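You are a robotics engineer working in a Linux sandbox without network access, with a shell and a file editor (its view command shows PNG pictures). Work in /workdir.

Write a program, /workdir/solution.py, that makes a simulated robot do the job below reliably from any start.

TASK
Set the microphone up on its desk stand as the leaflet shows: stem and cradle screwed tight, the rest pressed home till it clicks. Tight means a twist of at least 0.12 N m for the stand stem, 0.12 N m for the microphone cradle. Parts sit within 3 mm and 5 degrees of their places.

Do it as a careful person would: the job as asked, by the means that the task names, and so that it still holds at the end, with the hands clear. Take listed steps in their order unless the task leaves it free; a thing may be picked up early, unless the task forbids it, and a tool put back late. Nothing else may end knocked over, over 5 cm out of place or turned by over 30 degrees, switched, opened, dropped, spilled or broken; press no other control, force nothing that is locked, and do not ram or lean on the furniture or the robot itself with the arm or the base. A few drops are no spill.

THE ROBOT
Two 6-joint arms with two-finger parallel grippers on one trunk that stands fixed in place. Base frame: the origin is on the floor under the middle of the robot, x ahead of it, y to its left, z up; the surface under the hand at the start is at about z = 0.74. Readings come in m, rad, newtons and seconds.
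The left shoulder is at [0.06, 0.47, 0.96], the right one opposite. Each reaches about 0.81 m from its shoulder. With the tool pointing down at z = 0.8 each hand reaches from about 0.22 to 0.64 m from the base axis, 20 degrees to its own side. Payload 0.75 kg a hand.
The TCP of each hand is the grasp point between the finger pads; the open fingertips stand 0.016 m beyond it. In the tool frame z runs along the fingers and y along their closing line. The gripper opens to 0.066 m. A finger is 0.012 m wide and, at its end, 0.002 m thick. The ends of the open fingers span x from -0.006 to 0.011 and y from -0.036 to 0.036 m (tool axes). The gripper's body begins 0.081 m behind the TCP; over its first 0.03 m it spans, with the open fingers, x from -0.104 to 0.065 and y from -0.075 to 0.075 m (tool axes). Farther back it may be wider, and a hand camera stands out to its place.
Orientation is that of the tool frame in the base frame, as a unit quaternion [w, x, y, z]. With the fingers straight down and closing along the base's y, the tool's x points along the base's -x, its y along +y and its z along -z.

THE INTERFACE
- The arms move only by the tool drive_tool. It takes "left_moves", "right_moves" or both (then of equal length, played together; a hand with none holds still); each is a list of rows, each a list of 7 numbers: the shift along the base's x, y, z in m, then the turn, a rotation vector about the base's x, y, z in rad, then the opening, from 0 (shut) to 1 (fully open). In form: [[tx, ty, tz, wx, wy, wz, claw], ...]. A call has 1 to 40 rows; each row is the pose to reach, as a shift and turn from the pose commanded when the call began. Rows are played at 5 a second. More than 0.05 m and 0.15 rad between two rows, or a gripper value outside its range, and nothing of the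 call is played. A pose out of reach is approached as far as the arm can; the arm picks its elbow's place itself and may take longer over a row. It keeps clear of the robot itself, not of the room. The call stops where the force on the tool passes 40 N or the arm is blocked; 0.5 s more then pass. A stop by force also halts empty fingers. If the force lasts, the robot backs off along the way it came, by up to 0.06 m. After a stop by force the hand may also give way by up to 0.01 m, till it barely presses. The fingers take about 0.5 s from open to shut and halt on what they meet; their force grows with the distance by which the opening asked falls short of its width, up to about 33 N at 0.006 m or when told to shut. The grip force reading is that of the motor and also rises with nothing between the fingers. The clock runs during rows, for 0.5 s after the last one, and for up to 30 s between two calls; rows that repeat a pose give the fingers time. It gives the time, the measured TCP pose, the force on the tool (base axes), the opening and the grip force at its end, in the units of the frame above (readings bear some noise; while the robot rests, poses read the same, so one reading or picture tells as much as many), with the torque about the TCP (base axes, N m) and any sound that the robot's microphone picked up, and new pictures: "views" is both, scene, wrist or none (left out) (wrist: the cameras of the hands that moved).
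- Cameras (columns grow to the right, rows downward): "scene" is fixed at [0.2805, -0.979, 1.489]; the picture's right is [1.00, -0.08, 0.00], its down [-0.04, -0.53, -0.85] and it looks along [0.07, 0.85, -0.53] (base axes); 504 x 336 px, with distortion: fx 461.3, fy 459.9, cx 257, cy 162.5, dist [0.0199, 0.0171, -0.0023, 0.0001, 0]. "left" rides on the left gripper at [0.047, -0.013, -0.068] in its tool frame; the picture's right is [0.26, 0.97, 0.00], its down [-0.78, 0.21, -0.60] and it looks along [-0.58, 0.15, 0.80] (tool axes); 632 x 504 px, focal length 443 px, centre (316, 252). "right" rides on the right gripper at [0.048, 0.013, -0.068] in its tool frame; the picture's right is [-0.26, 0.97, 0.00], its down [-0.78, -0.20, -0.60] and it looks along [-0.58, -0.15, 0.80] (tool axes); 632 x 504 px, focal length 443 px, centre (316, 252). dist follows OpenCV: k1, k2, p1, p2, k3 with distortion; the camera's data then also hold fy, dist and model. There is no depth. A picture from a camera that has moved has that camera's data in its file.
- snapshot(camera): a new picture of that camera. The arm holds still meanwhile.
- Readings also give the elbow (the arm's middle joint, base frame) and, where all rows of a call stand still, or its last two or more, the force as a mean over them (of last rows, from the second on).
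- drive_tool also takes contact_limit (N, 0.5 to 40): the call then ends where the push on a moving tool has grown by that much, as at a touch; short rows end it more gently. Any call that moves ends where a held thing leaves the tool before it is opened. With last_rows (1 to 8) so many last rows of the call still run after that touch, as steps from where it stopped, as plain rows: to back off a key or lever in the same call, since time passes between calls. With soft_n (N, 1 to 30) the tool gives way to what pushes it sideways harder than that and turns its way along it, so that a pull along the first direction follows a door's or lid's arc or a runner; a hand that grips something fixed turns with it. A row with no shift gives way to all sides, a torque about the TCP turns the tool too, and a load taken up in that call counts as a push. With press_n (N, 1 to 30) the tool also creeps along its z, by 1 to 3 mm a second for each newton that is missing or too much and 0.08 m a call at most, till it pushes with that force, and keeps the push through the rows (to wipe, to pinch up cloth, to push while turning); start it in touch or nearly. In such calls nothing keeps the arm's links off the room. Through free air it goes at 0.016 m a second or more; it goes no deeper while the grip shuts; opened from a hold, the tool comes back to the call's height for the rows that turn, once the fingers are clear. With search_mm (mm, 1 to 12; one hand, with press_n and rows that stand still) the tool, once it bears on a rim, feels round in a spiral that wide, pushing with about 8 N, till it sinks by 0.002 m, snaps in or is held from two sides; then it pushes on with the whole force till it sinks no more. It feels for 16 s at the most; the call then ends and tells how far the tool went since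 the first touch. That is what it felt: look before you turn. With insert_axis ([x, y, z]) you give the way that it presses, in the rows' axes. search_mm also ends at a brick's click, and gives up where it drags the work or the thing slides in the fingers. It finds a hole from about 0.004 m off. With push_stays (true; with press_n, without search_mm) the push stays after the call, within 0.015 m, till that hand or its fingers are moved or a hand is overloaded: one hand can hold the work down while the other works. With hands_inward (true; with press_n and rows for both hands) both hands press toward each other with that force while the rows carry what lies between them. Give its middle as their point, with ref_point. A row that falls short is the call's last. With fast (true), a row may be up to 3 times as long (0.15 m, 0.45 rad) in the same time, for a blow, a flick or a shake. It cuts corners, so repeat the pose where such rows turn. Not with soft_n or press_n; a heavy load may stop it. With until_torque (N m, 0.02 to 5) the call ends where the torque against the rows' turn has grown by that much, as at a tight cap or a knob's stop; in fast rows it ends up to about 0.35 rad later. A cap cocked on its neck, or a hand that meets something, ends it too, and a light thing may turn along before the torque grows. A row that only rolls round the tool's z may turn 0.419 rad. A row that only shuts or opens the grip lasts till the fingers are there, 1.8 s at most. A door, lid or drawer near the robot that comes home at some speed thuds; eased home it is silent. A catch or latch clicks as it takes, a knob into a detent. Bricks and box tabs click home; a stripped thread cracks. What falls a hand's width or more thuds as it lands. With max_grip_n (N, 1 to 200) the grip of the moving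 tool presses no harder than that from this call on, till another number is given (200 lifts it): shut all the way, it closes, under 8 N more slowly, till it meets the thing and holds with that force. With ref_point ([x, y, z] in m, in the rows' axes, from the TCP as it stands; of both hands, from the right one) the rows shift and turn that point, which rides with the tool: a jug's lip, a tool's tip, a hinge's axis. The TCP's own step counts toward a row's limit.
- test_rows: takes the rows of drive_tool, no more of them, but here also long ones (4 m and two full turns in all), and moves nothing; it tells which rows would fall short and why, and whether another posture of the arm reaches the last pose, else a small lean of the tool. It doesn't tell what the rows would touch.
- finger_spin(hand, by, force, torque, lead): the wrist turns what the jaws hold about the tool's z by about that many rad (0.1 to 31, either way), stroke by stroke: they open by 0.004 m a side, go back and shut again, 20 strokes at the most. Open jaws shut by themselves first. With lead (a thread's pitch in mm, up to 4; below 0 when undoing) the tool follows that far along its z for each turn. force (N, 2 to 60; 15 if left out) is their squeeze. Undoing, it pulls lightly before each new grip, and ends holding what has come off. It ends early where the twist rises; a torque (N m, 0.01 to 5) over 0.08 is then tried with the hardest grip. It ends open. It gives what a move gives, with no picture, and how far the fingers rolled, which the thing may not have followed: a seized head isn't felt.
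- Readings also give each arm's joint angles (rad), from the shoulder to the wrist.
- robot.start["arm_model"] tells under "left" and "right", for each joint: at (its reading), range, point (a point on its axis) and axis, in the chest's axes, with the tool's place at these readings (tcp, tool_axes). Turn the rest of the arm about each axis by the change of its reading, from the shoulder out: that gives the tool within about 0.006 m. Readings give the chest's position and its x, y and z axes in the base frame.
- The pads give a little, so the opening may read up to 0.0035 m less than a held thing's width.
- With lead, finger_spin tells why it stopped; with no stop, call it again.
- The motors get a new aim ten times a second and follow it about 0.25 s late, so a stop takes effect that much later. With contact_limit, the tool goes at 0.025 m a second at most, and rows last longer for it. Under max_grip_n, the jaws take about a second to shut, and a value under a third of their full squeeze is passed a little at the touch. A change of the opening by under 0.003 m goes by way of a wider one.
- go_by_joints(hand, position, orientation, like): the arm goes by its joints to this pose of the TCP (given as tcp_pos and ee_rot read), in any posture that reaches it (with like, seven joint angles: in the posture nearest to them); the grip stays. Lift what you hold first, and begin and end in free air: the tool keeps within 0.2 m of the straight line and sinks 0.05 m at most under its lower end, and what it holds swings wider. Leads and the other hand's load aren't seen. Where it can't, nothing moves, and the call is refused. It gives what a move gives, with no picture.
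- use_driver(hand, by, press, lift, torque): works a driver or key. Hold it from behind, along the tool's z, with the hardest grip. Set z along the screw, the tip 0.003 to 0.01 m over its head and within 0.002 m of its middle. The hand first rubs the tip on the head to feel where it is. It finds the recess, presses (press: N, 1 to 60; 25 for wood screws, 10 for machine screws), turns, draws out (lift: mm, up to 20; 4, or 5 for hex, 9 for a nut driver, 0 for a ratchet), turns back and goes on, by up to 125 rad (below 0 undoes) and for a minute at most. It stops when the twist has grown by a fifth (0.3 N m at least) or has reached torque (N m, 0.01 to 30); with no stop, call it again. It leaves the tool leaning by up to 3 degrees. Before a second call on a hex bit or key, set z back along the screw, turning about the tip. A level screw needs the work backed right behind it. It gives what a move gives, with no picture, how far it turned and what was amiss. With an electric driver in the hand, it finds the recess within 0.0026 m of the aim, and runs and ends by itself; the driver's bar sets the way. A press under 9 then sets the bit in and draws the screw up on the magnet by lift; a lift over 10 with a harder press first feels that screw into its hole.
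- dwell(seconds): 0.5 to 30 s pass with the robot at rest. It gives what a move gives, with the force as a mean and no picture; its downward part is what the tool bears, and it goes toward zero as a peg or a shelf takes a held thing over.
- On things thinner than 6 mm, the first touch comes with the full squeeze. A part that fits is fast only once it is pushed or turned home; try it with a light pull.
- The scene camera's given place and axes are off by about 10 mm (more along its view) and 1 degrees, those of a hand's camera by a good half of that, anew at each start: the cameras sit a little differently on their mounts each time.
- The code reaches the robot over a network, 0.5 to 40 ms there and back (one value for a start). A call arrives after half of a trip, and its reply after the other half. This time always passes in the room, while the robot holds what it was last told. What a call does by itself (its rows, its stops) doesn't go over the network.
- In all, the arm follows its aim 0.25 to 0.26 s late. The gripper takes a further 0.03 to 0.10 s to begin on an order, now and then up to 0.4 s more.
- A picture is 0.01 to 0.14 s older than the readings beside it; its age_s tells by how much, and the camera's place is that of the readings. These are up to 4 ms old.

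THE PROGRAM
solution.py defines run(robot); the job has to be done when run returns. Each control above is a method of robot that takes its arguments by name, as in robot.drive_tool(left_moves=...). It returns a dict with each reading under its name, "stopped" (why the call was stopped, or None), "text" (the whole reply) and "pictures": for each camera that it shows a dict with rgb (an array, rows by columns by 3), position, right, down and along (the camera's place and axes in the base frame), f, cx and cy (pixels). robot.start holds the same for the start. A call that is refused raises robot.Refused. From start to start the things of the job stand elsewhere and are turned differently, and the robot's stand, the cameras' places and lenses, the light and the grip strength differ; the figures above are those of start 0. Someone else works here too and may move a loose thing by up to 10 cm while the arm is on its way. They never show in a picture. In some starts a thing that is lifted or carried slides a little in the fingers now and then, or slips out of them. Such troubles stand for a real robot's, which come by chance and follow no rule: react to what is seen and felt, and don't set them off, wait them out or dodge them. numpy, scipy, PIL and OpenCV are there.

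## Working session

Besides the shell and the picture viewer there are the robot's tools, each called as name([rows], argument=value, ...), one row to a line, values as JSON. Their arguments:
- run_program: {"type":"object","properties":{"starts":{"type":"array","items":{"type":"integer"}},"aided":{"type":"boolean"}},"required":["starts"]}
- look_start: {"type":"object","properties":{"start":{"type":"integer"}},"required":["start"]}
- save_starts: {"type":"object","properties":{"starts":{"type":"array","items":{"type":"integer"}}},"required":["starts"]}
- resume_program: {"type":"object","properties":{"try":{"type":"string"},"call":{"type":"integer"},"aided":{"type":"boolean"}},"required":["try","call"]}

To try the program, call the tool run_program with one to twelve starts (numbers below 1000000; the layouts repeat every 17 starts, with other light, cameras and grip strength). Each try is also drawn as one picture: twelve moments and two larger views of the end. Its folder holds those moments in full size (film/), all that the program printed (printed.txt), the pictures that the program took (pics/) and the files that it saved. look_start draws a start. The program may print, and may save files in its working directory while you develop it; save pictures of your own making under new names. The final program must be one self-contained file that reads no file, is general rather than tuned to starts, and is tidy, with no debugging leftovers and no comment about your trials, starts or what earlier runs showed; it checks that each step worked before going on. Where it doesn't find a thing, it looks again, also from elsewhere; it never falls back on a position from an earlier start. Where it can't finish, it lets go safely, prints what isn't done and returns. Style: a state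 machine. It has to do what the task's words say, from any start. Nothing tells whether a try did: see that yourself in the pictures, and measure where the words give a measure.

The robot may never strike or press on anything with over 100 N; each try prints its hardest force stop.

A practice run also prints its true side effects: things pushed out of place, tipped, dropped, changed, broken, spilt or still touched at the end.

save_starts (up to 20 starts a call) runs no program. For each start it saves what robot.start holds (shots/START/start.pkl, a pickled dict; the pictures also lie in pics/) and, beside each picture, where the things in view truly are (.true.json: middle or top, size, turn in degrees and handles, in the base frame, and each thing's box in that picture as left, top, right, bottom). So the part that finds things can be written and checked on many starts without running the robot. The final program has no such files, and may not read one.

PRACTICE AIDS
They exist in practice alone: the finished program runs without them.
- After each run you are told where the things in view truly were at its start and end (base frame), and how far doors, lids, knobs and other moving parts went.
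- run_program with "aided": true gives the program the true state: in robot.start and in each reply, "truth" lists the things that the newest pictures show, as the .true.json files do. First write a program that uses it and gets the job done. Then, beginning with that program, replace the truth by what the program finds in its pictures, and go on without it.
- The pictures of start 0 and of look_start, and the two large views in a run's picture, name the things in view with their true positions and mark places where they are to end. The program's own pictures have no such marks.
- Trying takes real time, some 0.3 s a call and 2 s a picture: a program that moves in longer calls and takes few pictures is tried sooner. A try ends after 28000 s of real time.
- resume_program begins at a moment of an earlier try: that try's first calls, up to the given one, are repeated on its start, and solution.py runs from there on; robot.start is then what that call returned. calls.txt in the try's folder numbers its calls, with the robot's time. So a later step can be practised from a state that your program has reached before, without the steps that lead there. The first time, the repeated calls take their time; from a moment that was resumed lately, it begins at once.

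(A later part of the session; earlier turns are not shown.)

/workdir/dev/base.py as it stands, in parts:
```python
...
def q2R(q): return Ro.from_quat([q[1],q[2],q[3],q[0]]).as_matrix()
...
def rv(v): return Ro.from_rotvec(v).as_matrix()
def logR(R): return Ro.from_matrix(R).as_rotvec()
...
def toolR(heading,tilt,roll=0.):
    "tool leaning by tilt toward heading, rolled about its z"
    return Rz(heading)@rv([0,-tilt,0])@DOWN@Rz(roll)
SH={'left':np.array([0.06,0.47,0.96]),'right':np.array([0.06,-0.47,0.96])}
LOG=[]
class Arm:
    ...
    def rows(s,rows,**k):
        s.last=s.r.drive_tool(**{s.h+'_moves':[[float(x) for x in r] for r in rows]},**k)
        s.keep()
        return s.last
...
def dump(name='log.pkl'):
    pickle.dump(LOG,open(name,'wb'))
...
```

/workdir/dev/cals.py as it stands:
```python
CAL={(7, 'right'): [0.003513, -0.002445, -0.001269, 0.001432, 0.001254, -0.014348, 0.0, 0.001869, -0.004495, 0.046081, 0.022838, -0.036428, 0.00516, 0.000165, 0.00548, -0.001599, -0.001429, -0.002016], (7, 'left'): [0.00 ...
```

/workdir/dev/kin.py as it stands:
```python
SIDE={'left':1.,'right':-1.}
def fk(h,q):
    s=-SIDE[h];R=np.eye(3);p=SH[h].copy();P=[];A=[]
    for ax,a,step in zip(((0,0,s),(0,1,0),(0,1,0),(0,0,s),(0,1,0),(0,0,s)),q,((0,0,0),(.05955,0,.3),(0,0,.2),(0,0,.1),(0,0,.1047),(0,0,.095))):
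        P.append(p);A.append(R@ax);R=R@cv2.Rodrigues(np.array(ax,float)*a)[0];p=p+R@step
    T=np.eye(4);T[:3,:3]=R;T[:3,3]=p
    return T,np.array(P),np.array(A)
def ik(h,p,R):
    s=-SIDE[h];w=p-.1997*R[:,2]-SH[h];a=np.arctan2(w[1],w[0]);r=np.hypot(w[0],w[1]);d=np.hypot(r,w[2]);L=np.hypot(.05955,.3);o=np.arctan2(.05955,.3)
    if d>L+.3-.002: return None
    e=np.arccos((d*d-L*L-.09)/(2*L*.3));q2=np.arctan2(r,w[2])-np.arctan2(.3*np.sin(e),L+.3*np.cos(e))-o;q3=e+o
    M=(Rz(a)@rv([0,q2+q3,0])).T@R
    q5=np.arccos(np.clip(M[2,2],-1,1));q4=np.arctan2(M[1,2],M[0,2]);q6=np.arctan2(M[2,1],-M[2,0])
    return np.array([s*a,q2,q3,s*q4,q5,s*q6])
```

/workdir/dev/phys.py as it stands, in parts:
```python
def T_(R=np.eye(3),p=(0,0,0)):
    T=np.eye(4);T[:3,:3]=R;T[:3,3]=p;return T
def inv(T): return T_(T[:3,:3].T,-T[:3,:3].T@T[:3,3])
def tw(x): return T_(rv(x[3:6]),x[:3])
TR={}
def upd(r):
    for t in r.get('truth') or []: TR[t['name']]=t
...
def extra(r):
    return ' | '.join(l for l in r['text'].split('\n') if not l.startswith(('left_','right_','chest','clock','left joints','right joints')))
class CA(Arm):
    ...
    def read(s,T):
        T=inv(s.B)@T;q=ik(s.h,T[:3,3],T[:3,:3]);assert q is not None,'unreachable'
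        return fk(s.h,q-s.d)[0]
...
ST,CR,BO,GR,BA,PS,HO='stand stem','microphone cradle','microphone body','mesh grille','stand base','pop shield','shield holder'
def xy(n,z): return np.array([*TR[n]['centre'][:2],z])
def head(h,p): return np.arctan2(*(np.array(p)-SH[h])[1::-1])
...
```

resume_program(try="010_start11", call=20, aided=true)

```text
start 11: the program ran to its end; ended at 90 s after 55 calls; force stops 0; side effects: mic stem is still touched; picture: runs/011_start11/film.png
truly, at the start (base frame, m): stand stem middle [0.336, -0.196, 0.78], turned 71.0 degrees; microphone cradle middle [0.588, -0.213, 0.763], turned -63.0 degrees; microphone body middle [0.444, -0.204, 0.799], turned -64.0 degrees; mesh grille middle [0.575, 0.025, 0.766], turned -119.0 degrees; pop shield middle [0.447, 0.076, 0.869], turned -7.0 degrees; shield holder middle [0.447, 0.076, 0.752], turned -7.0 degrees; new valve middle [0.45, 0.22, 0.791], turned -90.0 degrees; stand base middle [0.44, -0.078, 0.758], turned -90.0 degrees; valve holder middle [0.45, 0.22, 0.751], turned -90.0 degrees; milky valve middle [0.456, 0.369, 0.828], turned -90.0 degrees; preamp gain knob middle [0.413, 0.331, 0.764], turned to -140.0 degrees (shut -140.0, open 140.0); valve guard middle [0.456, 0.395, 0.859], turned -90.0 degrees; cassette album middle [0.435, -0.435, 0.774], turned -22.0 degrees; valve middle [0.456, 0.421, 0.828], turned -90.0 degrees
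truly, at the end (base frame, m): stand stem middle [0.431, -0.053, 0.803], turned -128.0 degrees; microphone cradle middle [0.588, -0.213, 0.763], turned -63.0 degrees; microphone body middle [0.444, -0.204, 0.799], turned -64.0 degrees; mesh grille middle [0.575, 0.025, 0.766], turned -119.0 degrees; pop shield middle [0.447, 0.076, 0.869], turned -7.0 degrees; stand base middle [0.426, -0.06, 0.758], turned -128.0 degrees; shield holder middle [0.447, 0.076, 0.752], turned -7.0 degrees; thumb nut middle [0.456, 0.327, 0.892], turned -90.0 degrees; new valve middle [0.45, 0.22, 0.791], turned -90.0 degrees; valve holder middle [0.45, 0.22, 0.751], turned -90.0 degrees; valve guard middle [0.456, 0.395, 0.859], turned -90.0 degrees; leaflet middle [0.768, -0.063, 0.873], turned -89.0 degrees; thumb nut middle [0.456, 0.463, 0.892], turned -90.0 degrees; milky valve middle [0.456, 0.369, 0.828], turned -90.0 degrees; valve middle [0.456, 0.421, 0.828], turned -90.0 degrees; preamp gain knob middle [0.413, 0.331, 0.764], turned to -140.0 degrees (shut -140.0, open 140.0)
truly, parts that move: preamp gain knob turns from -140 (shut) to 140 (open) degrees: -140 at the start, -140 to -140 on the way, -140 at the end
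 0.03] w 0.0168 32.1 q6 3.049 right hand out of reach, approached as far as the arm can: row 6 (row 6: joint 2, 6 at its end (1 is at the shoulder); short by 0.001 m and 0.087 rad)
    T stand stem ([0.431, -0.071, 0.803], -29.0, 0)
    T stand base ([0.43, -0.079, 0.758], -100.0, 0)
36 78.4 right turn [ 0.4207 -0.0678  0.8069] z [-0.2  -0.24]  F [-10.   -4.8  -3.5] T [ 0.14 -0.05  0.08] w 0.0115 32.5 q6 3.044 right hand out of reach, approached as far as the arm can: row 6 (row 6: joint 2, 6 at its end (1 is at the shoulder); short by 0.002 m and 0.192 rad)
    T stand stem ([0.431, -0.054, 0.803], -115.0, 0)
    T stand base ([0.426, -0.06, 0.758], -128.0, 0)
41 83.0 right turn [ 0.4333 -0.0851  0.8082] z [-0.239 -0.228]  F [0.8 0.8 0.4] T [-0.13  0.01  0.02] w 0.0 22.1 q6 2.129 stopped in row 3 (right hand): the torque grew by the amount asked; the commanded pose is now the measured one
    T stand stem ([0.431, -0.054, 0.803], -128.0, 0)
    T stand base ([0.426, -0.06, 0.758], -128.0, 0)
43 84.6 right dwell [ 0.4331 -0.0853  0.8071] z [-0.24  -0.229]  F [-0.3  0.3  0. ] T [-0.13  0.02 -0.01] w 0.0 22.2 q6 2.129 
44 85.4 right more [ 0.4335 -0.0849  0.8084] z [-0.238 -0.227]  F [3.3 3.1 1. ] T [-0.17  0.1   0.02] w 0.0 21.9 q6 2.157 
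    T stand stem ([0.431, -0.054, 0.803], -128.0, 0)
    T stand base ([0.426, -0.06, 0.758], -128.0, 0)
46 86.2 right more [ 0.4333 -0.0865  0.8061] z [-0.241 -0.229]  F [2.  1.5 1.5] T [ 0.23 -0.12  0.06] w 0.0 22.2 q6 2.187 
    T stand stem ([0.431, -0.053, 0.803], -128.0, 0)
    T stand base ([0.426, -0.06, 0.758], -128.0, 0)
48 87.0 right more [ 0.4334 -0.0862  0.8068] z [-0.241 -0.227]  F [9.2 8.2 4.2] T [ 0.01  0.09 -0.03] w 0.0 22.2 q6 2.236 
    T stand stem ([0.431, -0.054, 0.803], -128.0, 0)
    T stand base ([0.426, -0.06, 0.758], -128.0, 0)
50 87.8 right more [ 0.4332 -0.0868  0.8068] z [-0.242 -0.229]  F [4.2 2.5 1.9] T [ 0.28 -0.21  0.06] w 0.0 21.9 q6 2.269 
    T stand stem ([0.431, -0.053, 0.803], -128.0, 0)
    T stand base ([0.426, -0.06, 0.758], -128.0, 0)
52 88.6 right more [ 0.4339 -0.0856  0.8105] z [-0.235 -0.229]  F [0.2 0.4 0. ] T [-0.08  0.17  0.02] w 0.0 21.7 q6 2.316 
    T stand stem ([0.431, -0.054, 0.803], -128.0, 0)
    T stand base ([0.426, -0.06, 0.758], -128.0, 0)
54 89.7 right more [ 0.4335 -0.086   0.8083] z [-0.238 -0.232]  F [6.8 6.9 5. ] T [0.03 0.09 0.01] w 0.0 22.4 q6 2.356 
    T stand stem ([0.431, -0.053, 0.803], -128.0, 0)
    T stand base ([0.426, -0.06, 0.758], -128.0, 0)
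```

```bash
cd /workdir; head -28 runs/011_start11/printed.txt | cut -c1-260
```

```text
0 31.2 right start [ 0.4409 -0.0696  0.8132] z [-0.007 -0.004]  F [5.5 4.9 5.2] T [ 0.    0.05 -0.01] w 0.0168 32.0 q6 0.012 the right tool went since the first touch: [-0.002, -0.0036, -0.0051] | stopped in row 3 (right hand): it sank and bears again, or is h
1 33.4 right turn [ 0.4406 -0.0693  0.8129] z [-0.009 -0.043]  F [-7.7 -7.6 -5.3] T [ 0.41 -0.3   0.02] w 0.017 31.9 q6 2.023 
    T stand stem ([0.44, -0.07, 0.806], -43.0, 0)
    T stand base ([0.44, -0.078, 0.758], -90.0, 0)
6 39.6 right turn [ 0.4406 -0.0679  0.815 ] z [-0.053 -0.088]  F [-9.6 -9.3  0. ] T [ 0.41 -0.49 -0.02] w 0.0174 31.9 q6 2.025 
    T stand stem ([0.44, -0.07, 0.806], -160.0, 0)
    T stand base ([0.44, -0.078, 0.758], -90.0, 0)
11 46.0 right turn [ 0.442  -0.0675  0.8153] z [-0.088 -0.129]  F [-12.5 -12.8   0.4] T [ 0.54 -0.58  0.02] w 0.0178 31.5 q6 2.026 
    T stand stem ([0.441, -0.069, 0.806], 80.0, 1)
    T stand base ([0.44, -0.077, 0.759], -90.0, 1)
16 53.4 right turn [ 0.4416 -0.0656  0.8154] z [-0.116 -0.163]  F [-10.2 -10.5   0.2] T [ 0.75 -0.64  0.01] w 0.0181 31.4 q6 2.026 
    T stand stem ([0.44, -0.068, 0.807], -49.0, 2)
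    T stand base ([0.438, -0.077, 0.76], -93.0, 2)
21 61.3 right turn [ 0.4403 -0.0674  0.8165] z [-0.134 -0.201]  F [0.7 0.8 3.7] T [ 0.49 -0.63  0.02] w 0.0186 31.8 q6 2.028 
    T stand stem ([0.438, -0.067, 0.807], 170.0, 3)
    T stand base ([0.436, -0.076, 0.761], -96.0, 3)
26 67.0 right turn [ 0.4346 -0.0703  0.8088] z [-0.153 -0.224]  F [ 2.3  4.  -3.6] T [-0.14 -0.2  -0.01] w 0.0174 31.9 q6 2.723 right hand out of reach, approached as far as the arm can: row 7 (row 7: joint 2 at its end (1 is at the shoulder); short by 0.002 m
    T stand stem ([0.433, -0.071, 0.804], 58.0, 0)
    T stand base ([0.432, -0.079, 0.758], -98.0, 0)
31 73.0 right turn [ 0.4304 -0.0723  0.8078] z [-0.178 -0.238]  F [3.1 5.8 5.5] T [-0.08  0.24  0.03] w 0.0168 32.1 q6 3.049 right hand out of reach, approached as far as the arm can: row 6 (row 6: joint 2, 6 at its end (1 is at the shoulder); short by 0.001 m
    T stand stem ([0.431, -0.071, 0.803], -29.0, 0)
    T stand base ([0.43, -0.079, 0.758], -100.0, 0)
36 78.4 right turn [ 0.4207 -0.0678  0.8069] z [-0.2  -0.24]  F [-10.   -4.8  -3.5] T [ 0.14 -0.05  0.08] w 0.0115 32.5 q6 3.044 right hand out of reach, approached as far as the arm can: row 6 (row 6: joint 2, 6 at its end (1 is at the shoulder); short by 0.0
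    T stand stem ([0.431, -0.054, 0.803], -115.0, 0)
    T stand base ([0.426, -0.06, 0.758], -128.0, 0)
41 83.0 right turn [ 0.4333 -0.0851  0.8082] z [-0.239 -0.228]  F [0.8 0.8 0.4] T [-0.13  0.01  0.02] w 0.0 22.1 q6 2.129 stopped in row 3 (right hand): the torque grew by the amount asked; the commanded pose is now the measured one
    T stand stem ([0.431, -0.054, 0.803], -128.0, 0)
    T stand base ([0.426, -0.06, 0.758], -128.0, 0)
```

```bash
cd /workdir; cat > dev/mot.py <<'E'
BAND=np.array([.0025,.0035,.0072,.0032,.003,.0027])
class MA:
    def __init__(s,robot,h,x,g=1.):
        s.r=robot;s.h=h;s.g=g;x=np.array(x);s.B=T_(p=SH[h])@tw(x[:6])@T_(p=-SH[h]);s.d=x[6:12]
        s.take(robot.start);s.e=s.play(s.q)[0];s.lost=np.ones(6,bool)
    def take(s,r):
        s.last=r;h=s.h;upd(r)
        q=np.delete(r[h+'_joint angles'],2);T,P,A=fk(h,q);J=np.vstack([np.cross(A,T[:3,3]-P).T,A.T])
        e=np.r_[r[h+'_tcp_pos']-T[:3,3],logR(q2R(r[h+'_ee_rot'])@T[:3,:3].T)];W=np.array([3.]*3+[1.]*3)
        J=J*W[:,None];s.q=q+np.linalg.solve(J.T@J+np.eye(6),J.T@(W*e))
        s.F=np.array(r[h+'_wrist_force']);s.M=np.array(r[h+'_wrist_torque']);s.w=r[h+'_gripper_width']
    def play(s,q):
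        T,P,A=fk(s.h,q);c=(T[:3,3]+P[4])/2
        m=-np.cross(A,c-P)[:,2]
        sag=-m*np.array([0,.039,.023,.03,.03,0])
        return sag,BAND+np.array([0,.5,0,0,0,0])*abs(sag)
    @property
    def Tt(s): return s.B@fk(s.h,s.q+s.d)[0]
    def solve(s,T):
        T=inv(s.B)@T;q=ik(s.h,T[:3,3],T[:3,:3]);assert q is not None,'unreachable'
        q=q-s.d
        return q
    def follow(s,Q,g=None,hold=0,**k):
        if g is not None:s.g=g
        q0=s.q.copy();c0=q0+s.e;C=fk(s.h,c0)[0];u=s.e-s.play(q0)[0];at=q0.copy();rows=[];cs=[];dirs=np.zeros(6)
        for q in Q:
            sag,w=s.play(q);mv=abs(q-at)>.0012
            dirs[mv]=np.sign(q-at)[mv];u=np.where(dirs!=0,w*dirs,u);at[mv]=q[mv]
            c=q+sag+u;N=fk(s.h,c)[0];cs.append(c)
            rows.append([*(N[:3,3]-C[:3,3]),*logR(N[:3,:3]@C[:3,:3].T),s.g])
        rows+=[rows[-1]]*hold
        r=s.r.drive_tool(**{s.h+'_moves':[[float(x) for x in a] for a in rows]},**k);LOG.append(dict(r));s.take(r)
        sag,w=s.play(s.q);moved=(abs(s.q-q0)>.004)&(dirs!=0)
        if r['stopped'] or 'press_n' in k:
            s.e=sag+np.where(moved,w*dirs,0)*.5;s.lost[:]=True
            if 'now the measured one' in r['text']: s.e=np.zeros(6)
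        else:
            e=c-s.q;s.raw=e-sag-w*dirs
            e=np.where(moved,e+np.where(s.lost,1,.4)*(sag+w*dirs-e),e)
            s.e=np.clip(e,sag-w-.003,sag+w+.003);s.lost&=~moved
        return r
    def line(s,T1,step=.02,turn=.12,T0=None):
        T0=s.Tt if T0 is None else T0;d=T1[:3,3]-T0[:3,3];w=logR(T1[:3,:3]@T0[:3,:3].T)
        n=int(max(1,np.ceil(np.linalg.norm(d)/step),np.ceil(np.linalg.norm(w)/turn)))
        return [s.solve(T_(rv(w*i/n)@T0[:3,:3],T0[:3,3]+d*i/n)) for i in range(1,n+1)]
    def to(s,p,R=None,g=None,it=1,step=.02,tol=.001,quiet=False,**k):
        R=s.Tt[:3,:3] if R is None else R
        for i in range(it):
            r=s.follow(s.line(T_(R,p),step),g,**k)
            if not quiet:s.rep('to',r,p,R)
            if np.linalg.norm((s.Tt[:3,3]-p)*[1,1,.3])<tol:break
        return r
    def grip(s,g,hold=1,**k):
        s.g=g;r=s.r.drive_tool(**{s.h+'_moves':[[0,0,0,0,0,0,g]]*(1+hold)},**k);LOG.append(dict(r));q=s.q;s.take(r);s.e=s.e+q-s.q
        return r
    def still(s,n=3,**k):
        r=s.r.drive_tool(**{s.h+'_moves':[[0,0,0,0,0,0,s.g]]*n},**k);LOG.append(dict(r));s.take(r);s.lost[:]=True
        s.e=np.zeros(6) if 'now the measured one' in r['text'] else s.play(s.q)[0]
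        return r
    def rep(s,tag,r=None,p=None,R=None):
        r=r or s.last;T=s.Tt
        e=T[:3,3] if p is None else 'err %s %s'%(((T[:3,3]-p)*1e3).round(1),np.degrees(logR(T[:3,:3]@R.T)).round(1))
        print(len(LOG),'%.0f'%r['clock'],s.h[0],tag,e,'F',s.F,'T',s.M,'w',s.w,'q6 %.2f'%s.q[-1],extra(r)[:170])
    def look(s,*n,cam=None):
        r=s.r.snapshot(camera=cam or s.h);LOG.append(dict(r,_last={k:v for k,v in s.last.items() if k not in('pictures','truth')}));upd(r)
        print('    T',*[(k.split()[-1],TR[k]['centre'],TR[k]['yaw'],TR[k]['tilt']) for k in n])
def screw(A,c,z,hd,names,tq=.2,n=14,a=1.0,op=.5):
    for i in range(n):
        p=np.array([*c,z-i*2*a*.00159/6.28])
        if i:
            A.grip(op);A.to(p,toolR(hd,0,-a),quiet=True);A.grip(0)
        r=A.to(p,toolR(hd,0,a),until_torque=tq);A.look(*names)
        if r['stopped'] or abs(TR[BA]['yaw']+90)>8: return
E
cat > dev/p4.py <<'E'
def run(robot):
    upd(robot.start);L=MA(robot,'left',CAL[11,'left']);A=MA(robot,'right',CAL[11,'right'])
    L.to([0.25,0.3,1.1],toolR(-.5,0))
    p=xy(ST,0.79);R=toolR(head('right',p),0)
    A.to(p+[0,0,.12],R);A.look(ST)
    p=xy(ST,0.79)
    A.to(p+[0,0,.05],R,g=.7);A.to(p,R,it=2)
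    A.grip(0);A.look(ST)
    A.to(p+[0,0,.14],R)
    b=xy(BA,0)+[0,.008,0];hd=head('right',b);R=toolR(hd,0,-1)
    A.to(b+[0,0,.93],R);A.to(b+[0,0,.825],R,it=3);A.look(ST,BA)
    A.to(b+[0,0,.808],R,step=.004);A.look(ST,BA)
    screw(A,b[:2],.812,hd,(ST,BA))
    A.rep('dw',A.still())
    dump()
E
cat dev/base.py dev/kin.py dev/cals.py dev/phys.py dev/mot.py dev/p4.py > solution.py
```

```text
(no output)
```

run_program(starts=[11], aided=true)

```text
start 11: the program ran to its end; ended at 35 s after 23 calls; force stops 0; side effects: mic stem is still touched; picture: runs/012_start11/film.png
truly, at the start (base frame, m): stand stem middle [0.336, -0.196, 0.78], turned 71.0 degrees; microphone cradle middle [0.588, -0.213, 0.763], turned -63.0 degrees; microphone body middle [0.444, -0.204, 0.799], turned -64.0 degrees; mesh grille middle [0.575, 0.025, 0.766], turned -119.0 degrees; pop shield middle [0.447, 0.076, 0.869], turned -7.0 degrees; shield holder middle [0.447, 0.076, 0.752], turned -7.0 degrees; new valve middle [0.45, 0.22, 0.791], turned -90.0 degrees; stand base middle [0.44, -0.078, 0.758], turned -90.0 degrees; valve holder middle [0.45, 0.22, 0.751], turned -90.0 degrees; milky valve middle [0.456, 0.369, 0.828], turned -90.0 degrees; preamp gain knob middle [0.413, 0.331, 0.764], turned to -140.0 degrees (shut -140.0, open 140.0); valve guard middle [0.456, 0.395, 0.859], turned -90.0 degrees; cassette album middle [0.435, -0.435, 0.774], turned -22.0 degrees; valve middle [0.456, 0.421, 0.828], turned -90.0 degrees
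truly, at the end (base frame, m): stand stem middle [0.44, -0.072, 0.808], turned -100.0 degrees; microphone cradle middle [0.588, -0.213, 0.763], turned -63.0 degrees; microphone body middle [0.444, -0.204, 0.799], turned -64.0 degrees; mesh grille middle [0.575, 0.025, 0.766], turned -119.0 degrees; pop shield middle [0.448, 0.076, 0.869], turned -5.0 degrees; stand base middle [0.433, -0.076, 0.76], turned -155.0 degrees; shield holder middle [0.448, 0.076, 0.752], turned -6.0 degrees; thumb nut middle [0.456, 0.327, 0.892], turned -90.0 degrees; new valve middle [0.45, 0.22, 0.791], turned -90.0 degrees; valve holder middle [0.45, 0.22, 0.751], turned -90.0 degrees; valve guard middle [0.456, 0.395, 0.859], turned -90.0 degrees; leaflet middle [0.768, -0.063, 0.873], turned -89.0 degrees; thumb nut middle [0.456, 0.463, 0.892], turned -90.0 degrees; milky valve middle [0.456, 0.369, 0.828], turned -90.0 degrees; valve middle [0.456, 0.421, 0.828], turned -90.0 degrees; preamp gain knob middle [0.413, 0.331, 0.764], turned to -140.0 degrees (shut -140.0, open 140.0)
truly, parts that move: preamp gain knob turns from -140 (shut) to 140 (open) degrees: -140 at the start, -140 to -140 on the way, -140 at the end; brown mailer left inner wall turns from 90 (shut) to 0 (open) degrees: 0 at the start, 0 to 0 on the way, 0 at the end; brown mailer left wall top turns from 90 (shut) to 0 (open) degrees: 0 at the start, 0 to 0 on the way, 0 at the end; brown mailer left outer wall turns from 90 (shut) to 0 (open) degrees: -0 at the start, -0 to -0 on the way, -0 at the end
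1 4 l to err [ 1.6 -1.1 -0.9] [ 0.3 -0.1  0.2] F [ 3.9 -4.3  2. ] T [-0.17 -0.13  0.  ] w 0.0659 q6 0.17 
2 6 r to err [-0.2 -1.3 -1. ] [-0.1  0.2 -0.2] F [0.8 0.9 3. ] T [-0.18  0.09  0.06] w 0.0659 q6 0.01 
    T ('stem', [0.336, -0.196, 0.78], 71.0, 0)
4 8 r to err [-1.5  3.5 -0. ] [-0.  -0.1  0.1] F [1.8 1.3 1.8] T [-0.12  0.17  0.01] w 0.0461 q6 0.02 
5 9 r to err [0.6 0.  0.7] [ 0.1 -0.1  0.6] F [0.8 0.3 3.4] T [-0.16  0.11  0.09] w 0.0461 q6 0.00 
    T ('stem', [0.335, -0.196, 0.781], 71.0, 0)
8 12 r to err [ 2.2  0.5 -2.7] [-0.3  0.1 -0.2] F [ 0.   0.8 -6.4] T [ 0.16 -0.04 -0.03] w 0.0168 q6 0.01 
9 15 r to err [ 0.7 -0.5 -0.1] [ 0.3  0.4 -0. ] F [-9.8 -9.3 -3.6] T [ 0.1  -0.05  0.04] w 0.0168 q6 -0.99 
10 16 r to err [-0.8 -2.1  1. ] [0.1 0.1 0.4] F [1.  1.  1.3] T [-0.08  0.17 -0.02] w 0.0168 q6 -1.00 
11 17 r to err [-0.2 -2.3 -2.8] [-0.2  0.1 -0.2] F [-8.7 -9.2 -1.4] T [ 0.15 -0.05 -0.05] w 0.0168 q6 -0.99 
12 18 r to err [ 1.  -0.7 -0.5] [-0.1 -0.  -0.2] F [-8.2 -8.3 -0.2] T [ 0.14  0.01 -0.03] w 0.0168 q6 -0.99 
    T ('stem', [0.44, -0.07, 0.815], 130.0, 0) ('base', [0.44, -0.078, 0.758], -90.0, 0)
14 20 r to err [ 1.  -0.6  8. ] [ 0.3 -0.3  0.2] F [-1.4 -0.6 12.9] T [-0.2   0.15  0.03] w 0.0168 q6 -0.99 
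    T ('stem', [0.44, -0.07, 0.807], 130.0, 0) ('base', [0.44, -0.078, 0.758], -90.0, 0)
16 24 r to err [0.7 0.4 3.4] [ 0.  -0.3  0.1] F [-2.7 -4.6 13.8] T [-0.42  0.16  0.09] w 0.0168 q6 1.01 
    T ('stem', [0.44, -0.07, 0.806], 15.0, 0) ('base', [0.44, -0.078, 0.758], -90.0, 0)
21 34 r to err [-0.9 -2.  -4.4] [-0.8  0.2 -0.3] F [-11.1 -10.   -5.9] T [ 0.24 -0.07 -0.03] w 0.017 q6 1.02 
    T ('stem', [0.44, -0.072, 0.808], -100.0, 1) ('base', [0.432, -0.076, 0.76], -155.0, 1)
23 35 r dw [ 0.4394 -0.0719  0.8069] F [-10.9 -10.2  -5.7] T [ 0.2  -0.1  -0.08] w 0.017 q6 1.02
```

```bash
cd /workdir; cat $(ls -d runs/* | tail -1)/printed.txt | head -24 | cut -c1-220
```

```text
1 4 l to err [ 1.6 -1.1 -0.9] [ 0.3 -0.1  0.2] F [ 3.9 -4.3  2. ] T [-0.17 -0.13  0.  ] w 0.0659 q6 0.17 
2 6 r to err [-0.2 -1.3 -1. ] [-0.1  0.2 -0.2] F [0.8 0.9 3. ] T [-0.18  0.09  0.06] w 0.0659 q6 0.01 
    T ('stem', [0.336, -0.196, 0.78], 71.0, 0)
4 8 r to err [-1.5  3.5 -0. ] [-0.  -0.1  0.1] F [1.8 1.3 1.8] T [-0.12  0.17  0.01] w 0.0461 q6 0.02 
5 9 r to err [0.6 0.  0.7] [ 0.1 -0.1  0.6] F [0.8 0.3 3.4] T [-0.16  0.11  0.09] w 0.0461 q6 0.00 
    T ('stem', [0.335, -0.196, 0.781], 71.0, 0)
8 12 r to err [ 2.2  0.5 -2.7] [-0.3  0.1 -0.2] F [ 0.   0.8 -6.4] T [ 0.16 -0.04 -0.03] w 0.0168 q6 0.01 
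9 15 r to err [ 0.7 -0.5 -0.1] [ 0.3  0.4 -0. ] F [-9.8 -9.3 -3.6] T [ 0.1  -0.05  0.04] w 0.0168 q6 -0.99 
10 16 r to err [-0.8 -2.1  1. ] [0.1 0.1 0.4] F [1.  1.  1.3] T [-0.08  0.17 -0.02] w 0.0168 q6 -1.00 
11 17 r to err [-0.2 -2.3 -2.8] [-0.2  0.1 -0.2] F [-8.7 -9.2 -1.4] T [ 0.15 -0.05 -0.05] w 0.0168 q6 -0.99 
12 18 r to err [ 1.  -0.7 -0.5] [-0.1 -0.  -0.2] F [-8.2 -8.3 -0.2] T [ 0.14  0.01 -0.03] w 0.0168 q6 -0.99 
    T ('stem', [0.44, -0.07, 0.815], 130.0, 0) ('base', [0.44, -0.078, 0.758], -90.0, 0)
14 20 r to err [ 1.  -0.6  8. ] [ 0.3 -0.3  0.2] F [-1.4 -0.6 12.9] T [-0.2   0.15  0.03] w 0.0168 q6 -0.99 
    T ('stem', [0.44, -0.07, 0.807], 130.0, 0) ('base', [0.44, -0.078, 0.758], -90.0, 0)
16 24 r to err [0.7 0.4 3.4] [ 0.  -0.3  0.1] F [-2.7 -4.6 13.8] T [-0.42  0.16  0.09] w 0.0168 q6 1.01 
    T ('stem', [0.44, -0.07, 0.806], 15.0, 0) ('base', [0.44, -0.078, 0.758], -90.0, 0)
21 34 r to err [-0.9 -2.  -4.4] [-0.8  0.2 -0.3] F [-11.1 -10.   -5.9] T [ 0.24 -0.07 -0.03] w 0.017 q6 1.02 
    T ('stem', [0.44, -0.072, 0.808], -100.0, 1) ('base', [0.432, -0.076, 0.76], -155.0, 1)
23 35 r dw [ 0.4394 -0.0719  0.8069] F [-10.9 -10.2  -5.7] T [ 0.2  -0.1  -0.08] w 0.017 q6 1.02 
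```

```bash
cd /workdir; python3 - <<'E'
s=open('dev/mot.py').read()
s=s.replace("def follow(s,Q,g=None,hold=0,**k):","def follow(s,Q,g=None,hold=0,push=None,**k):")
s=s.replace("""            c=q+sag+u;N""","""            if push is not None:
                T,P,A=fk(s.h,q);t=np.cross(A,T[:3,3]-P)@push/KP;u=np.r_[(t+w*np.clip(t/w*2,-1,1))[:5],u[5]]
            c=q+sag+u;N""")
s=s.replace("""        if r['stopped'] or 'press_n' in k:""","""        if push is not None and not r['stopped']: s.e=c-s.q
        elif r['stopped'] or 'press_n' in k:""")
s=s.replace("BAND=","KP=np.array([43,265,227,10.4,37,10.4])\nBAND=",1)
s=s.replace("q0=s.q.copy();c0=q0+s.e;","q0=s.q.copy();c0=q0+s.e;")
s=s[:s.index('def screw')]+'''def screw(A,c,z,hd,names,tq=.2,n=14,a=(-.6,.6),op=.5,F=8):
    for i in range(n):
        p=np.array([*c,z])
        A.grip(op);A.to(p,toolR(hd,0,a[0]),quiet=True,it=2,tol=.002);A.grip(0)
        q=A.q.copy();Q=[q+[0,0,0,0,0,-SIDE[A.h]*x] for x in np.r_[0,0,np.arange(.1,a[1]-a[0]+.01,.1)]]
        r=A.follow(Q,push=np.array([0,0,-F]),until_torque=tq);A.rep('turn');A.look(*names)
        if r['stopped'] or abs(TR[BA]['yaw']+90)>8: return
'''
open('dev/mot.py','w').write(s)
E
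cat > dev/p5.py <<'E'
def run(robot):
    upd(robot.start);A=MA(robot,'right',CAL[11,'right'],g=0);A.look(BA)
    b=np.array([.44,-.07,0]);hd=head('right',b)
    screw(A,b[:2],.812,hd,(ST,BA),n=16,tq=.15)
    A.rep('dw',A.still())
    for i in range(8):
        A.rep('more',A.follow([A.q+A.e*[0,0,0,0,0,1]+[0,0,0,0,0,.02]],push=np.array([0,0,-8]),hold=2));A.look(ST,BA)
    dump()
E
cat dev/base.py dev/kin.py dev/cals.py dev/phys.py dev/mot.py dev/p5.py > solution.py
```

```text
(no output)
```

resume_program(try="012_start11", call=14, aided=true)

```text
start 11: the program ran to its end; ended at 179 s after 100 calls; force stops 0; side effects: mic stem is still touched; picture: runs/013_start11/film.png
truly, at the start (base frame, m): stand stem middle [0.336, -0.196, 0.78], turned 71.0 degrees; microphone cradle middle [0.588, -0.213, 0.763], turned -63.0 degrees; microphone body middle [0.444, -0.204, 0.799], turned -64.0 degrees; mesh grille middle [0.575, 0.025, 0.766], turned -119.0 degrees; pop shield middle [0.447, 0.076, 0.869], turned -7.0 degrees; shield holder middle [0.447, 0.076, 0.752], turned -7.0 degrees; new valve middle [0.45, 0.22, 0.791], turned -90.0 degrees; stand base middle [0.44, -0.078, 0.758], turned -90.0 degrees; valve holder middle [0.45, 0.22, 0.751], turned -90.0 degrees; milky valve middle [0.456, 0.369, 0.828], turned -90.0 degrees; preamp gain knob middle [0.413, 0.331, 0.764], turned to -140.0 degrees (shut -140.0, open 140.0); valve guard middle [0.456, 0.395, 0.859], turned -90.0 degrees; cassette album middle [0.435, -0.435, 0.774], turned -22.0 degrees; valve middle [0.456, 0.421, 0.828], turned -90.0 degrees
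truly, at the end (base frame, m): stand stem middle [0.439, -0.069, 0.802], turned 109.0 degrees; microphone cradle middle [0.588, -0.213, 0.763], turned -63.0 degrees; microphone body middle [0.444, -0.204, 0.799], turned -64.0 degrees; mesh grille middle [0.575, 0.025, 0.766], turned -119.0 degrees; pop shield middle [0.447, 0.076, 0.869], turned -8.0 degrees; stand base middle [0.439, -0.077, 0.758], turned -90.0 degrees; shield holder middle [0.447, 0.076, 0.752], turned -8.0 degrees; new valve middle [0.45, 0.22, 0.791], turned -90.0 degrees; thumb nut middle [0.456, 0.327, 0.892], turned -90.0 degrees; valve holder middle [0.45, 0.22, 0.751], turned -90.0 degrees; valve guard middle [0.456, 0.395, 0.859], turned -90.0 degrees; leaflet middle [0.768, -0.063, 0.873], turned -89.0 degrees; thumb nut middle [0.456, 0.463, 0.892], turned -90.0 degrees; milky valve middle [0.456, 0.369, 0.828], turned -90.0 degrees; valve middle [0.456, 0.421, 0.828], turned -90.0 degrees; preamp gain knob middle [0.413, 0.331, 0.764], turned to -140.0 degrees (shut -140.0, open 140.0)
truly, parts that move: preamp gain knob turns from -140 (shut) to 140 (open) degrees: -140 at the start, -140 to -140 on the way, -140 at the end; brown mailer left inner wall turns from 90 (shut) to 0 (open) degrees: 0 at the start, 0 to 0 on the way, 0 at the end; brown mailer left wall top turns from 90 (shut) to 0 (open) degrees: 0 at the start, 0 to 0 on the way, 0 at the end; brown mailer left outer wall turns from 90 (shut) to 0 (open) degrees: -0 at the start, -0 to -0 on the way, -0 at the end
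4.4] T [-0.16  0.19  0.03] w 0.0168 q6 0.60 
    T ('stem', [0.44, -0.069, 0.803], 32.0, 0) ('base', [0.44, -0.077, 0.758], -90.0, 0)
67 139 r turn [ 0.4416 -0.0694  0.8108] F [ 2.1  0.9 12.6] T [ 0.01 -0.2   0.07] w 0.0168 q6 0.59 
    T ('stem', [0.44, -0.069, 0.803], -36.0, 0) ('base', [0.44, -0.077, 0.758], -90.0, 0)
72 149 r turn [ 0.4391 -0.0697  0.8103] F [ 4.8  5.  14.9] T [-0.1   0.26  0.03] w 0.017 q6 0.59 
    T ('stem', [0.44, -0.069, 0.803], -104.0, 0) ('base', [0.44, -0.077, 0.758], -90.0, 0)
77 158 r turn [ 0.4393 -0.0698  0.8117] F [ 3.8  4.7 13.7] T [0.01 0.17 0.05] w 0.0168 q6 0.60 
    T ('stem', [0.439, -0.069, 0.803], -172.0, 0) ('base', [0.439, -0.077, 0.758], -90.0, 0)
82 168 r turn [ 0.4392 -0.07    0.8117] F [ 3.5  3.5 10.9] T [0.05 0.21 0.02] w 0.0168 q6 0.61 
    T ('stem', [0.439, -0.069, 0.802], 119.0, 0) ('base', [0.44, -0.077, 0.758], -90.0, 0)
84 169 r dw [ 0.4394 -0.0699  0.8118] F [ 2.2  3.7 12.2] T [0.1  0.09 0.02] w 0.0168 q6 0.61 
85 170 r more [ 0.4394 -0.0699  0.8112] F [-1.9 -1.7 24.8] T [ 0.12 -0.05  0.02] w 0.017 q6 0.62 
    T ('stem', [0.439, -0.069, 0.802], 118.0, 0) ('base', [0.439, -0.077, 0.758], -90.0, 0)
87 171 r more [ 0.4391 -0.0697  0.8102] F [-2.7 -1.5 24.1] T [0.12 0.01 0.08] w 0.017 q6 0.64 
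    T ('stem', [0.439, -0.069, 0.802], 116.0, 0) ('base', [0.439, -0.077, 0.758], -90.0, 0)
89 173 r more [ 0.4388 -0.0697  0.8094] F [-3.1 -2.4 24.7] T [ 0.26 -0.09  0.04] w 0.017 q6 0.67 
    T ('stem', [0.439, -0.069, 0.802], 115.0, 0) ('base', [0.439, -0.077, 0.758], -90.0, 0)
91 174 r more [ 0.4387 -0.0699  0.8085] F [-3.7 -3.2 24.5] T [ 0.21 -0.28  0.06] w 0.017 q6 0.69 
    T ('stem', [0.439, -0.069, 0.802], 114.0, 0) ('base', [0.439, -0.077, 0.758], -90.0, 0)
93 175 r more [ 0.4385 -0.0697  0.8063] F [-3.6 -3.1 24.4] T [ 0.26 -0.27  0.06] w 0.0168 q6 0.71 
    T ('stem', [0.439, -0.069, 0.802], 112.0, 0) ('base', [0.439, -0.077, 0.758], -90.0, 0)
95 176 r more [ 0.438  -0.0698  0.8034] F [-5.4 -4.3 23.2] T [ 0.31 -0.31  0.03] w 0.017 q6 0.74 
    T ('stem', [0.439, -0.069, 0.802], 111.0, 0) ('base', [0.439, -0.077, 0.758], -90.0, 0)
97 177 r more [ 0.4376 -0.0697  0.8023] F [-4.1 -3.8 23.1] T [ 0.31 -0.34  0.08] w 0.017 q6 0.76 
    T ('stem', [0.439, -0.069, 0.802], 110.0, 0) ('base', [0.439, -0.077, 0.758], -90.0, 0)
99 179 r more [ 0.4378 -0.0699  0.8008] F [-0.7 -0.7 24.2] T [ 0.06 -0.11  0.09] w 0.017 q6 0.78 
    T ('stem', [0.439, -0.069, 0.802], 109.0, 0) ('base', [0.439, -0.077, 0.758], -90.0, 0)
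```

```bash
cd /workdir; cat $(ls -d runs/* | tail -1)/printed.txt | head -28 | cut -c1-120
```

```text
    T ('base', [0.44, -0.078, 0.758], -90.0, 0)
6 29 r turn [ 0.4425 -0.0693  0.8087] F [2.2 2.5 9.5] T [0.13 0.13 0.04] w 0.0168 q6 0.62 
    T ('stem', [0.44, -0.07, 0.807], 62.0, 0) ('base', [0.44, -0.078, 0.758], -90.0, 0)
11 38 r turn [ 0.4412 -0.0694  0.813 ] F [-4.3 -4.   8.4] T [ 0.14 -0.06  0.02] w 0.0168 q6 0.62 
    T ('stem', [0.44, -0.069, 0.806], -9.0, 0) ('base', [0.44, -0.077, 0.758], -90.0, 0)
17 48 r turn [ 0.4412 -0.0694  0.8125] F [-2.4 -3.1 11.3] T [0.23 0.04 0.05] w 0.017 q6 0.61 
    T ('stem', [0.44, -0.069, 0.806], -77.0, 0) ('base', [0.44, -0.077, 0.758], -90.0, 0)
22 57 r turn [ 0.4401 -0.0697  0.8118] F [-1.3 -0.4 10.2] T [0.06 0.07 0.02] w 0.0168 q6 0.61 
    T ('stem', [0.44, -0.069, 0.806], -145.0, 0) ('base', [0.44, -0.077, 0.758], -90.0, 0)
27 67 r turn [ 0.44   -0.0697  0.8123] F [ 3.7  2.7 13.6] T [-0.03  0.27  0.02] w 0.017 q6 0.60 
    T ('stem', [0.44, -0.069, 0.805], 146.0, 0) ('base', [0.44, -0.077, 0.758], -90.0, 0)
32 76 r turn [ 0.4403 -0.0698  0.8107] F [ 4.8  4.2 12.3] T [-0.1   0.28  0.03] w 0.017 q6 0.60 
    T ('stem', [0.44, -0.069, 0.805], 78.0, 0) ('base', [0.44, -0.077, 0.758], -90.0, 0)
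37 85 r turn [ 0.4404 -0.0694  0.8136] F [ 6.4  6.1 14.8] T [-0.1   0.26  0.02] w 0.0168 q6 0.60 
    T ('stem', [0.44, -0.069, 0.805], 11.0, 0) ('base', [0.44, -0.077, 0.758], -90.0, 0)
42 94 r turn [ 0.4394 -0.0696  0.8113] F [0.1 0.1 9.9] T [-0.04  0.14  0.06] w 0.0168 q6 0.60 
    T ('stem', [0.44, -0.069, 0.805], -58.0, 0) ('base', [0.44, -0.077, 0.758], -90.0, 0)
47 103 r turn [ 0.4412 -0.0695  0.8117] F [5.7 5.5 9.6] T [-0.22  0.04  0.1 ] w 0.017 q6 0.60 
    T ('stem', [0.44, -0.069, 0.804], -125.0, 0) ('base', [0.44, -0.077, 0.758], -90.0, 0)
52 113 r turn [ 0.4409 -0.0695  0.8133] F [ 3.2  2.1 12.4] T [-0.1  -0.19  0.07] w 0.0168 q6 0.59 
    T ('stem', [0.44, -0.069, 0.804], 168.0, 0) ('base', [0.44, -0.077, 0.758], -90.0, 0)
57 123 r turn [ 0.4396 -0.0698  0.8138] F [ 1.3  2.8 13.4] T [-0.25  0.04  0.08] w 0.017 q6 0.59 
    T ('stem', [0.44, -0.069, 0.804], 100.0, 0) ('base', [0.44, -0.077, 0.758], -90.0, 0)
62 131 r turn [ 0.4409 -0.0694  0.814 ] F [ 7.6  6.5 14.4] T [-0.16  0.19  0.03] w 0.0168 q6 0.60 
    T ('stem', [0.44, -0.069, 0.803], 32.0, 0) ('base', [0.44, -0.077, 0.758], -90.0, 0)
67 139 r turn [ 0.4416 -0.0694  0.8108] F [ 2.1  0.9 12.6] T [ 0.01 -0.2   0.07] w 0.0168 q6 0.59 
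    T ('stem', [0.44, -0.069, 0.803], -36.0, 0) ('base', [0.44, -0.077, 0.758], -90.0, 0)
72 149 r turn [ 0.4391 -0.0697  0.8103] F [ 4.8  5.  14.9] T [-0.1   0.26  0.03] w 0.017 q6 0.59 
```

```bash
cd /workdir; sed -n 94,98p runs/013_start11/calls.txt; cat > dev/p5.py <<'E'
def run(robot):
    upd(robot.start);A=MA(robot,'right',CAL[11,'right'],g=0);A.look(BA)
    A.e=A.play(A.q)[0]+np.array([0,.028,.018,0,0,0])
    b=np.array([.44,-.07,0]);hd=head('right',b)
    A.grip(.7);A.to([.44,-.07,.83]);
    screw(A,b[:2],.805,hd,(ST,BA),n=12,tq=.12,F=6)
    for i in range(10):
        A.rep('more',A.follow([A.q+A.e*[0,0,0,0,0,1]+[0,0,0,0,0,.02]],push=np.array([0,0,-6]),hold=2));A.look(ST,BA)
    dump()
E
cat dev/base.py dev/kin.py dev/cals.py dev/phys.py dev/mot.py dev/p5.py > solution.py
```

```text
94 162.2 s drive_tool
95 163.3 s drive_tool
96 167.9 s drive_tool
97 167.9 s snapshot
98 169.1 s drive_tool
```

resume_program(try="013_start11", call=97, aided=true)

```text
start 11: the program ran to its end; ended at 267 s after 72 calls; force stops 0; side effects: mic stem is still touched; picture: runs/014_start11/film.png
truly, at the start (base frame, m): stand stem middle [0.336, -0.196, 0.78], turned 71.0 degrees; microphone cradle middle [0.588, -0.213, 0.763], turned -63.0 degrees; microphone body middle [0.444, -0.204, 0.799], turned -64.0 degrees; mesh grille middle [0.575, 0.025, 0.766], turned -119.0 degrees; pop shield middle [0.447, 0.076, 0.869], turned -7.0 degrees; shield holder middle [0.447, 0.076, 0.752], turned -7.0 degrees; new valve middle [0.45, 0.22, 0.791], turned -90.0 degrees; stand base middle [0.44, -0.078, 0.758], turned -90.0 degrees; valve holder middle [0.45, 0.22, 0.751], turned -90.0 degrees; milky valve middle [0.456, 0.369, 0.828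], turned -90.0 degrees; preamp gain knob middle [0.413, 0.331, 0.764], turned to -140.0 degrees (shut -140.0, open 140.0); valve guard middle [0.456, 0.395, 0.859], turned -90.0 degrees; cassette album middle [0.435, -0.435, 0.774], turned -22.0 degrees; valve middle [0.456, 0.421, 0.828], turned -90.0 degrees
truly, at the end (base frame, m): stand stem middle [0.439, -0.069, 0.801], turned 114.0 degrees; microphone cradle middle [0.588, -0.213, 0.763], turned -63.0 degrees; microphone body middle [0.444, -0.204, 0.799], turned -64.0 degrees; mesh grille middle [0.575, 0.025, 0.766], turned -119.0 degrees; pop shield middle [0.447, 0.076, 0.869], turned -8.0 degrees; stand base middle [0.439, -0.077, 0.758], turned -91.0 degrees; shield holder middle [0.447, 0.076, 0.752], turned -8.0 degrees; thumb nut middle [0.456, 0.327, 0.892], turned -90.0 degrees; new valve middle [0.45, 0.22, 0.791], turned -90.0 degrees; valve holder middle [0.45, 0.22, 0.751], turned -90.0 degrees; valve guard middle [0.456, 0.395, 0.859], turned -90.0 degrees; thumb nut middle [0.456, 0.463, 0.892], turned -90.0 degrees; leaflet middle [0.768, -0.063, 0.873], turned -89.0 degrees; milky valve middle [0.456, 0.369, 0.828], turned -90.0 degrees; valve middle [0.456, 0.421, 0.828], turned -90.0 degrees; preamp gain knob middle [0.413, 0.331, 0.764], turned to -140.0 degrees (shut -140.0, open 140.0)
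truly, parts that move: preamp gain knob turns from -140 (shut) to 140 (open) degrees: -140 at the start, -140 to -140 on the way, -140 at the end
.8 12.3] T [ 0.24 -0.09  0.08] w 0.0158 q6 0.60 
    T ('stem', [0.439, -0.069, 0.801], 115.0, 0) ('base', [0.439, -0.077, 0.758], -90.0, 0)
46 245 r turn [ 0.4385 -0.0693  0.8032] F [-0.8 -0.9  7. ] T [0.01 0.   0.23] w 0.017 q6 0.59 
    T ('stem', [0.439, -0.069, 0.801], 115.0, 0) ('base', [0.439, -0.077, 0.758], -90.0, 0)
51 255 r turn [ 0.4294 -0.0725  0.8012] F [0.8 0.4 4.1] T [ 0.31 -0.19 -0.11] w 0.0122 q6 0.50 stopped in row 14 (right hand): the torque grew by the amount asked; the commanded pose is now the measured one
    T ('stem', [0.439, -0.069, 0.801], 115.0, 0) ('base', [0.439, -0.077, 0.758], -91.0, 0)
53 256 r more [ 0.4295 -0.0727  0.8012] F [3.1 2.3 5.6] T [0.05 0.19 0.07] w 0.0122 q6 0.49 
    T ('stem', [0.439, -0.069, 0.801], 115.0, 0) ('base', [0.439, -0.077, 0.758], -91.0, 0)
55 258 r more [ 0.4295 -0.0727  0.8014] F [5.9 6.4 7.6] T [-0.05  0.3   0.15] w 0.0122 q6 0.50 
    T ('stem', [0.439, -0.069, 0.801], 115.0, 0) ('base', [0.439, -0.077, 0.758], -91.0, 0)
57 259 r more [ 0.4292 -0.0726  0.8014] F [-3.4 -3.5  2.1] T [ 0.3  -0.07  0.2 ] w 0.012 q6 0.53 
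    T ('stem', [0.439, -0.069, 0.801], 115.0, 0) ('base', [0.439, -0.077, 0.758], -91.0, 0)
59 260 r more [ 0.4289 -0.0725  0.8012] F [7.3 7.4 5.6] T [-0.06  0.2   0.22] w 0.0118 q6 0.55 
    T ('stem', [0.439, -0.069, 0.801], 114.0, 0) ('base', [0.439, -0.077, 0.758], -91.0, 0)
61 261 r more [ 0.4288 -0.0723  0.8013] F [7.5 7.4 7. ] T [-0.12  0.19  0.22] w 0.0118 q6 0.57 
    T ('stem', [0.439, -0.069, 0.801], 114.0, 0) ('base', [0.439, -0.077, 0.758], -91.0, 0)
63 262 r more [ 0.4286 -0.0721  0.8012] F [6.7 7.  6.5] T [-0.09  0.18  0.25] w 0.0118 q6 0.59 
    T ('stem', [0.439, -0.069, 0.801], 114.0, 0) ('base', [0.439, -0.077, 0.758], -91.0, 0)
65 264 r more [ 0.4285 -0.0718  0.8011] F [3.6 2.6 5.8] T [0.24 0.   0.24] w 0.0117 q6 0.61 
    T ('stem', [0.439, -0.069, 0.801], 114.0, 0) ('base', [0.439, -0.077, 0.758], -91.0, 0)
67 265 r more [ 0.4282 -0.0716  0.8009] F [1.7 2.6 4. ] T [0.21 0.06 0.23] w 0.0115 q6 0.64 
    T ('stem', [0.439, -0.069, 0.801], 114.0, 0) ('base', [0.439, -0.077, 0.758], -91.0, 0)
69 266 r more [ 0.4282 -0.0716  0.8008] F [-1.   0.1  3.4] T [0.21 0.12 0.23] w 0.0115 q6 0.65 
    T ('stem', [0.439, -0.069, 0.801], 114.0, 0) ('base', [0.439, -0.077, 0.758], -91.0, 0)
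71 267 r more [ 0.4278 -0.0713  0.8009] F [-0.5 -1.4  3.7] T [0.17 0.09 0.23] w 0.0115 q6 0.68 
    T ('stem', [0.439, -0.069, 0.801], 114.0, 0) ('base', [0.439, -0.077, 0.758], -91.0, 0)
```

```bash
cd /workdir; cat $(ls -d runs/* | tail -1)/printed.txt | head -22 | cut -c1-160
```

```text
    T ('base', [0.44, -0.077, 0.758], -90.0, 0)
3 170 r to err [-0.7 -0.4 -1. ] [-0.4  0.4  0.3] F [ 0.5  1.7 -4.6] T [ 0.11 -0.11  0.01] w 0.0458 q6 0.60 
7 178 r turn [ 0.4401 -0.0696  0.8051] F [-4.1 -3.5  6.3] T [ 0.27 -0.23  0.  ] w 0.017 q6 0.62 
    T ('stem', [0.44, -0.069, 0.802], 51.0, 0) ('base', [0.44, -0.077, 0.758], -90.0, 0)
12 187 r turn [ 0.4402 -0.0693  0.8079] F [ 0.1  1.6 10.9] T [-0.05  0.13  0.03] w 0.0168 q6 0.60 
    T ('stem', [0.44, -0.069, 0.802], -17.0, 0) ('base', [0.44, -0.077, 0.758], -90.0, 0)
18 197 r turn [ 0.4391 -0.0697  0.8046] F [-0.4  1.1  8.1] T [0.06 0.07 0.07] w 0.0168 q6 0.61 
    T ('stem', [0.439, -0.069, 0.801], -86.0, 0) ('base', [0.439, -0.077, 0.758], -90.0, 0)
23 207 r turn [ 0.4396 -0.0698  0.8033] F [3.2 3.4 8.9] T [0.1  0.31 0.01] w 0.017 q6 0.61 
    T ('stem', [0.439, -0.069, 0.801], -154.0, 0) ('base', [0.439, -0.077, 0.758], -90.0, 0)
29 217 r turn [ 0.437  -0.0699  0.8029] F [1.  3.8 6.5] T [-0.07  0.13  0.09] w 0.0168 q6 0.60 
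    T ('stem', [0.439, -0.069, 0.801], 138.0, 0) ('base', [0.439, -0.077, 0.758], -90.0, 0)
35 226 r turn [ 0.4307 -0.0716  0.8034] F [-10.1  -8.9  13.1] T [ 0.36 -0.11  0.16] w 0.0131 q6 0.59 
    T ('stem', [0.439, -0.069, 0.801], 115.0, 0) ('base', [0.439, -0.077, 0.758], -90.0, 0)
41 235 r turn [ 0.4346 -0.0707  0.8016] F [-4.8 -2.8 12.3] T [ 0.24 -0.09  0.08] w 0.0158 q6 0.60 
    T ('stem', [0.439, -0.069, 0.801], 115.0, 0) ('base', [0.439, -0.077, 0.758], -90.0, 0)
46 245 r turn [ 0.4385 -0.0693  0.8032] F [-0.8 -0.9  7. ] T [0.01 0.   0.23] w 0.017 q6 0.59 
    T ('stem', [0.439, -0.069, 0.801], 115.0, 0) ('base', [0.439, -0.077, 0.758], -90.0, 0)
51 255 r turn [ 0.4294 -0.0725  0.8012] F [0.8 0.4 4.1] T [ 0.31 -0.19 -0.11] w 0.0122 q6 0.50 stopped in row 14 (right hand): the torque grew by the amount ask
    T ('stem', [0.439, -0.069, 0.801], 115.0, 0) ('base', [0.439, -0.077, 0.758], -91.0, 0)
53 256 r more [ 0.4295 -0.0727  0.8012] F [3.1 2.3 5.6] T [0.05 0.19 0.07] w 0.0122 q6 0.49 
    T ('stem', [0.439, -0.069, 0.801], 115.0, 0) ('base', [0.439, -0.077, 0.758], -91.0, 0)
```

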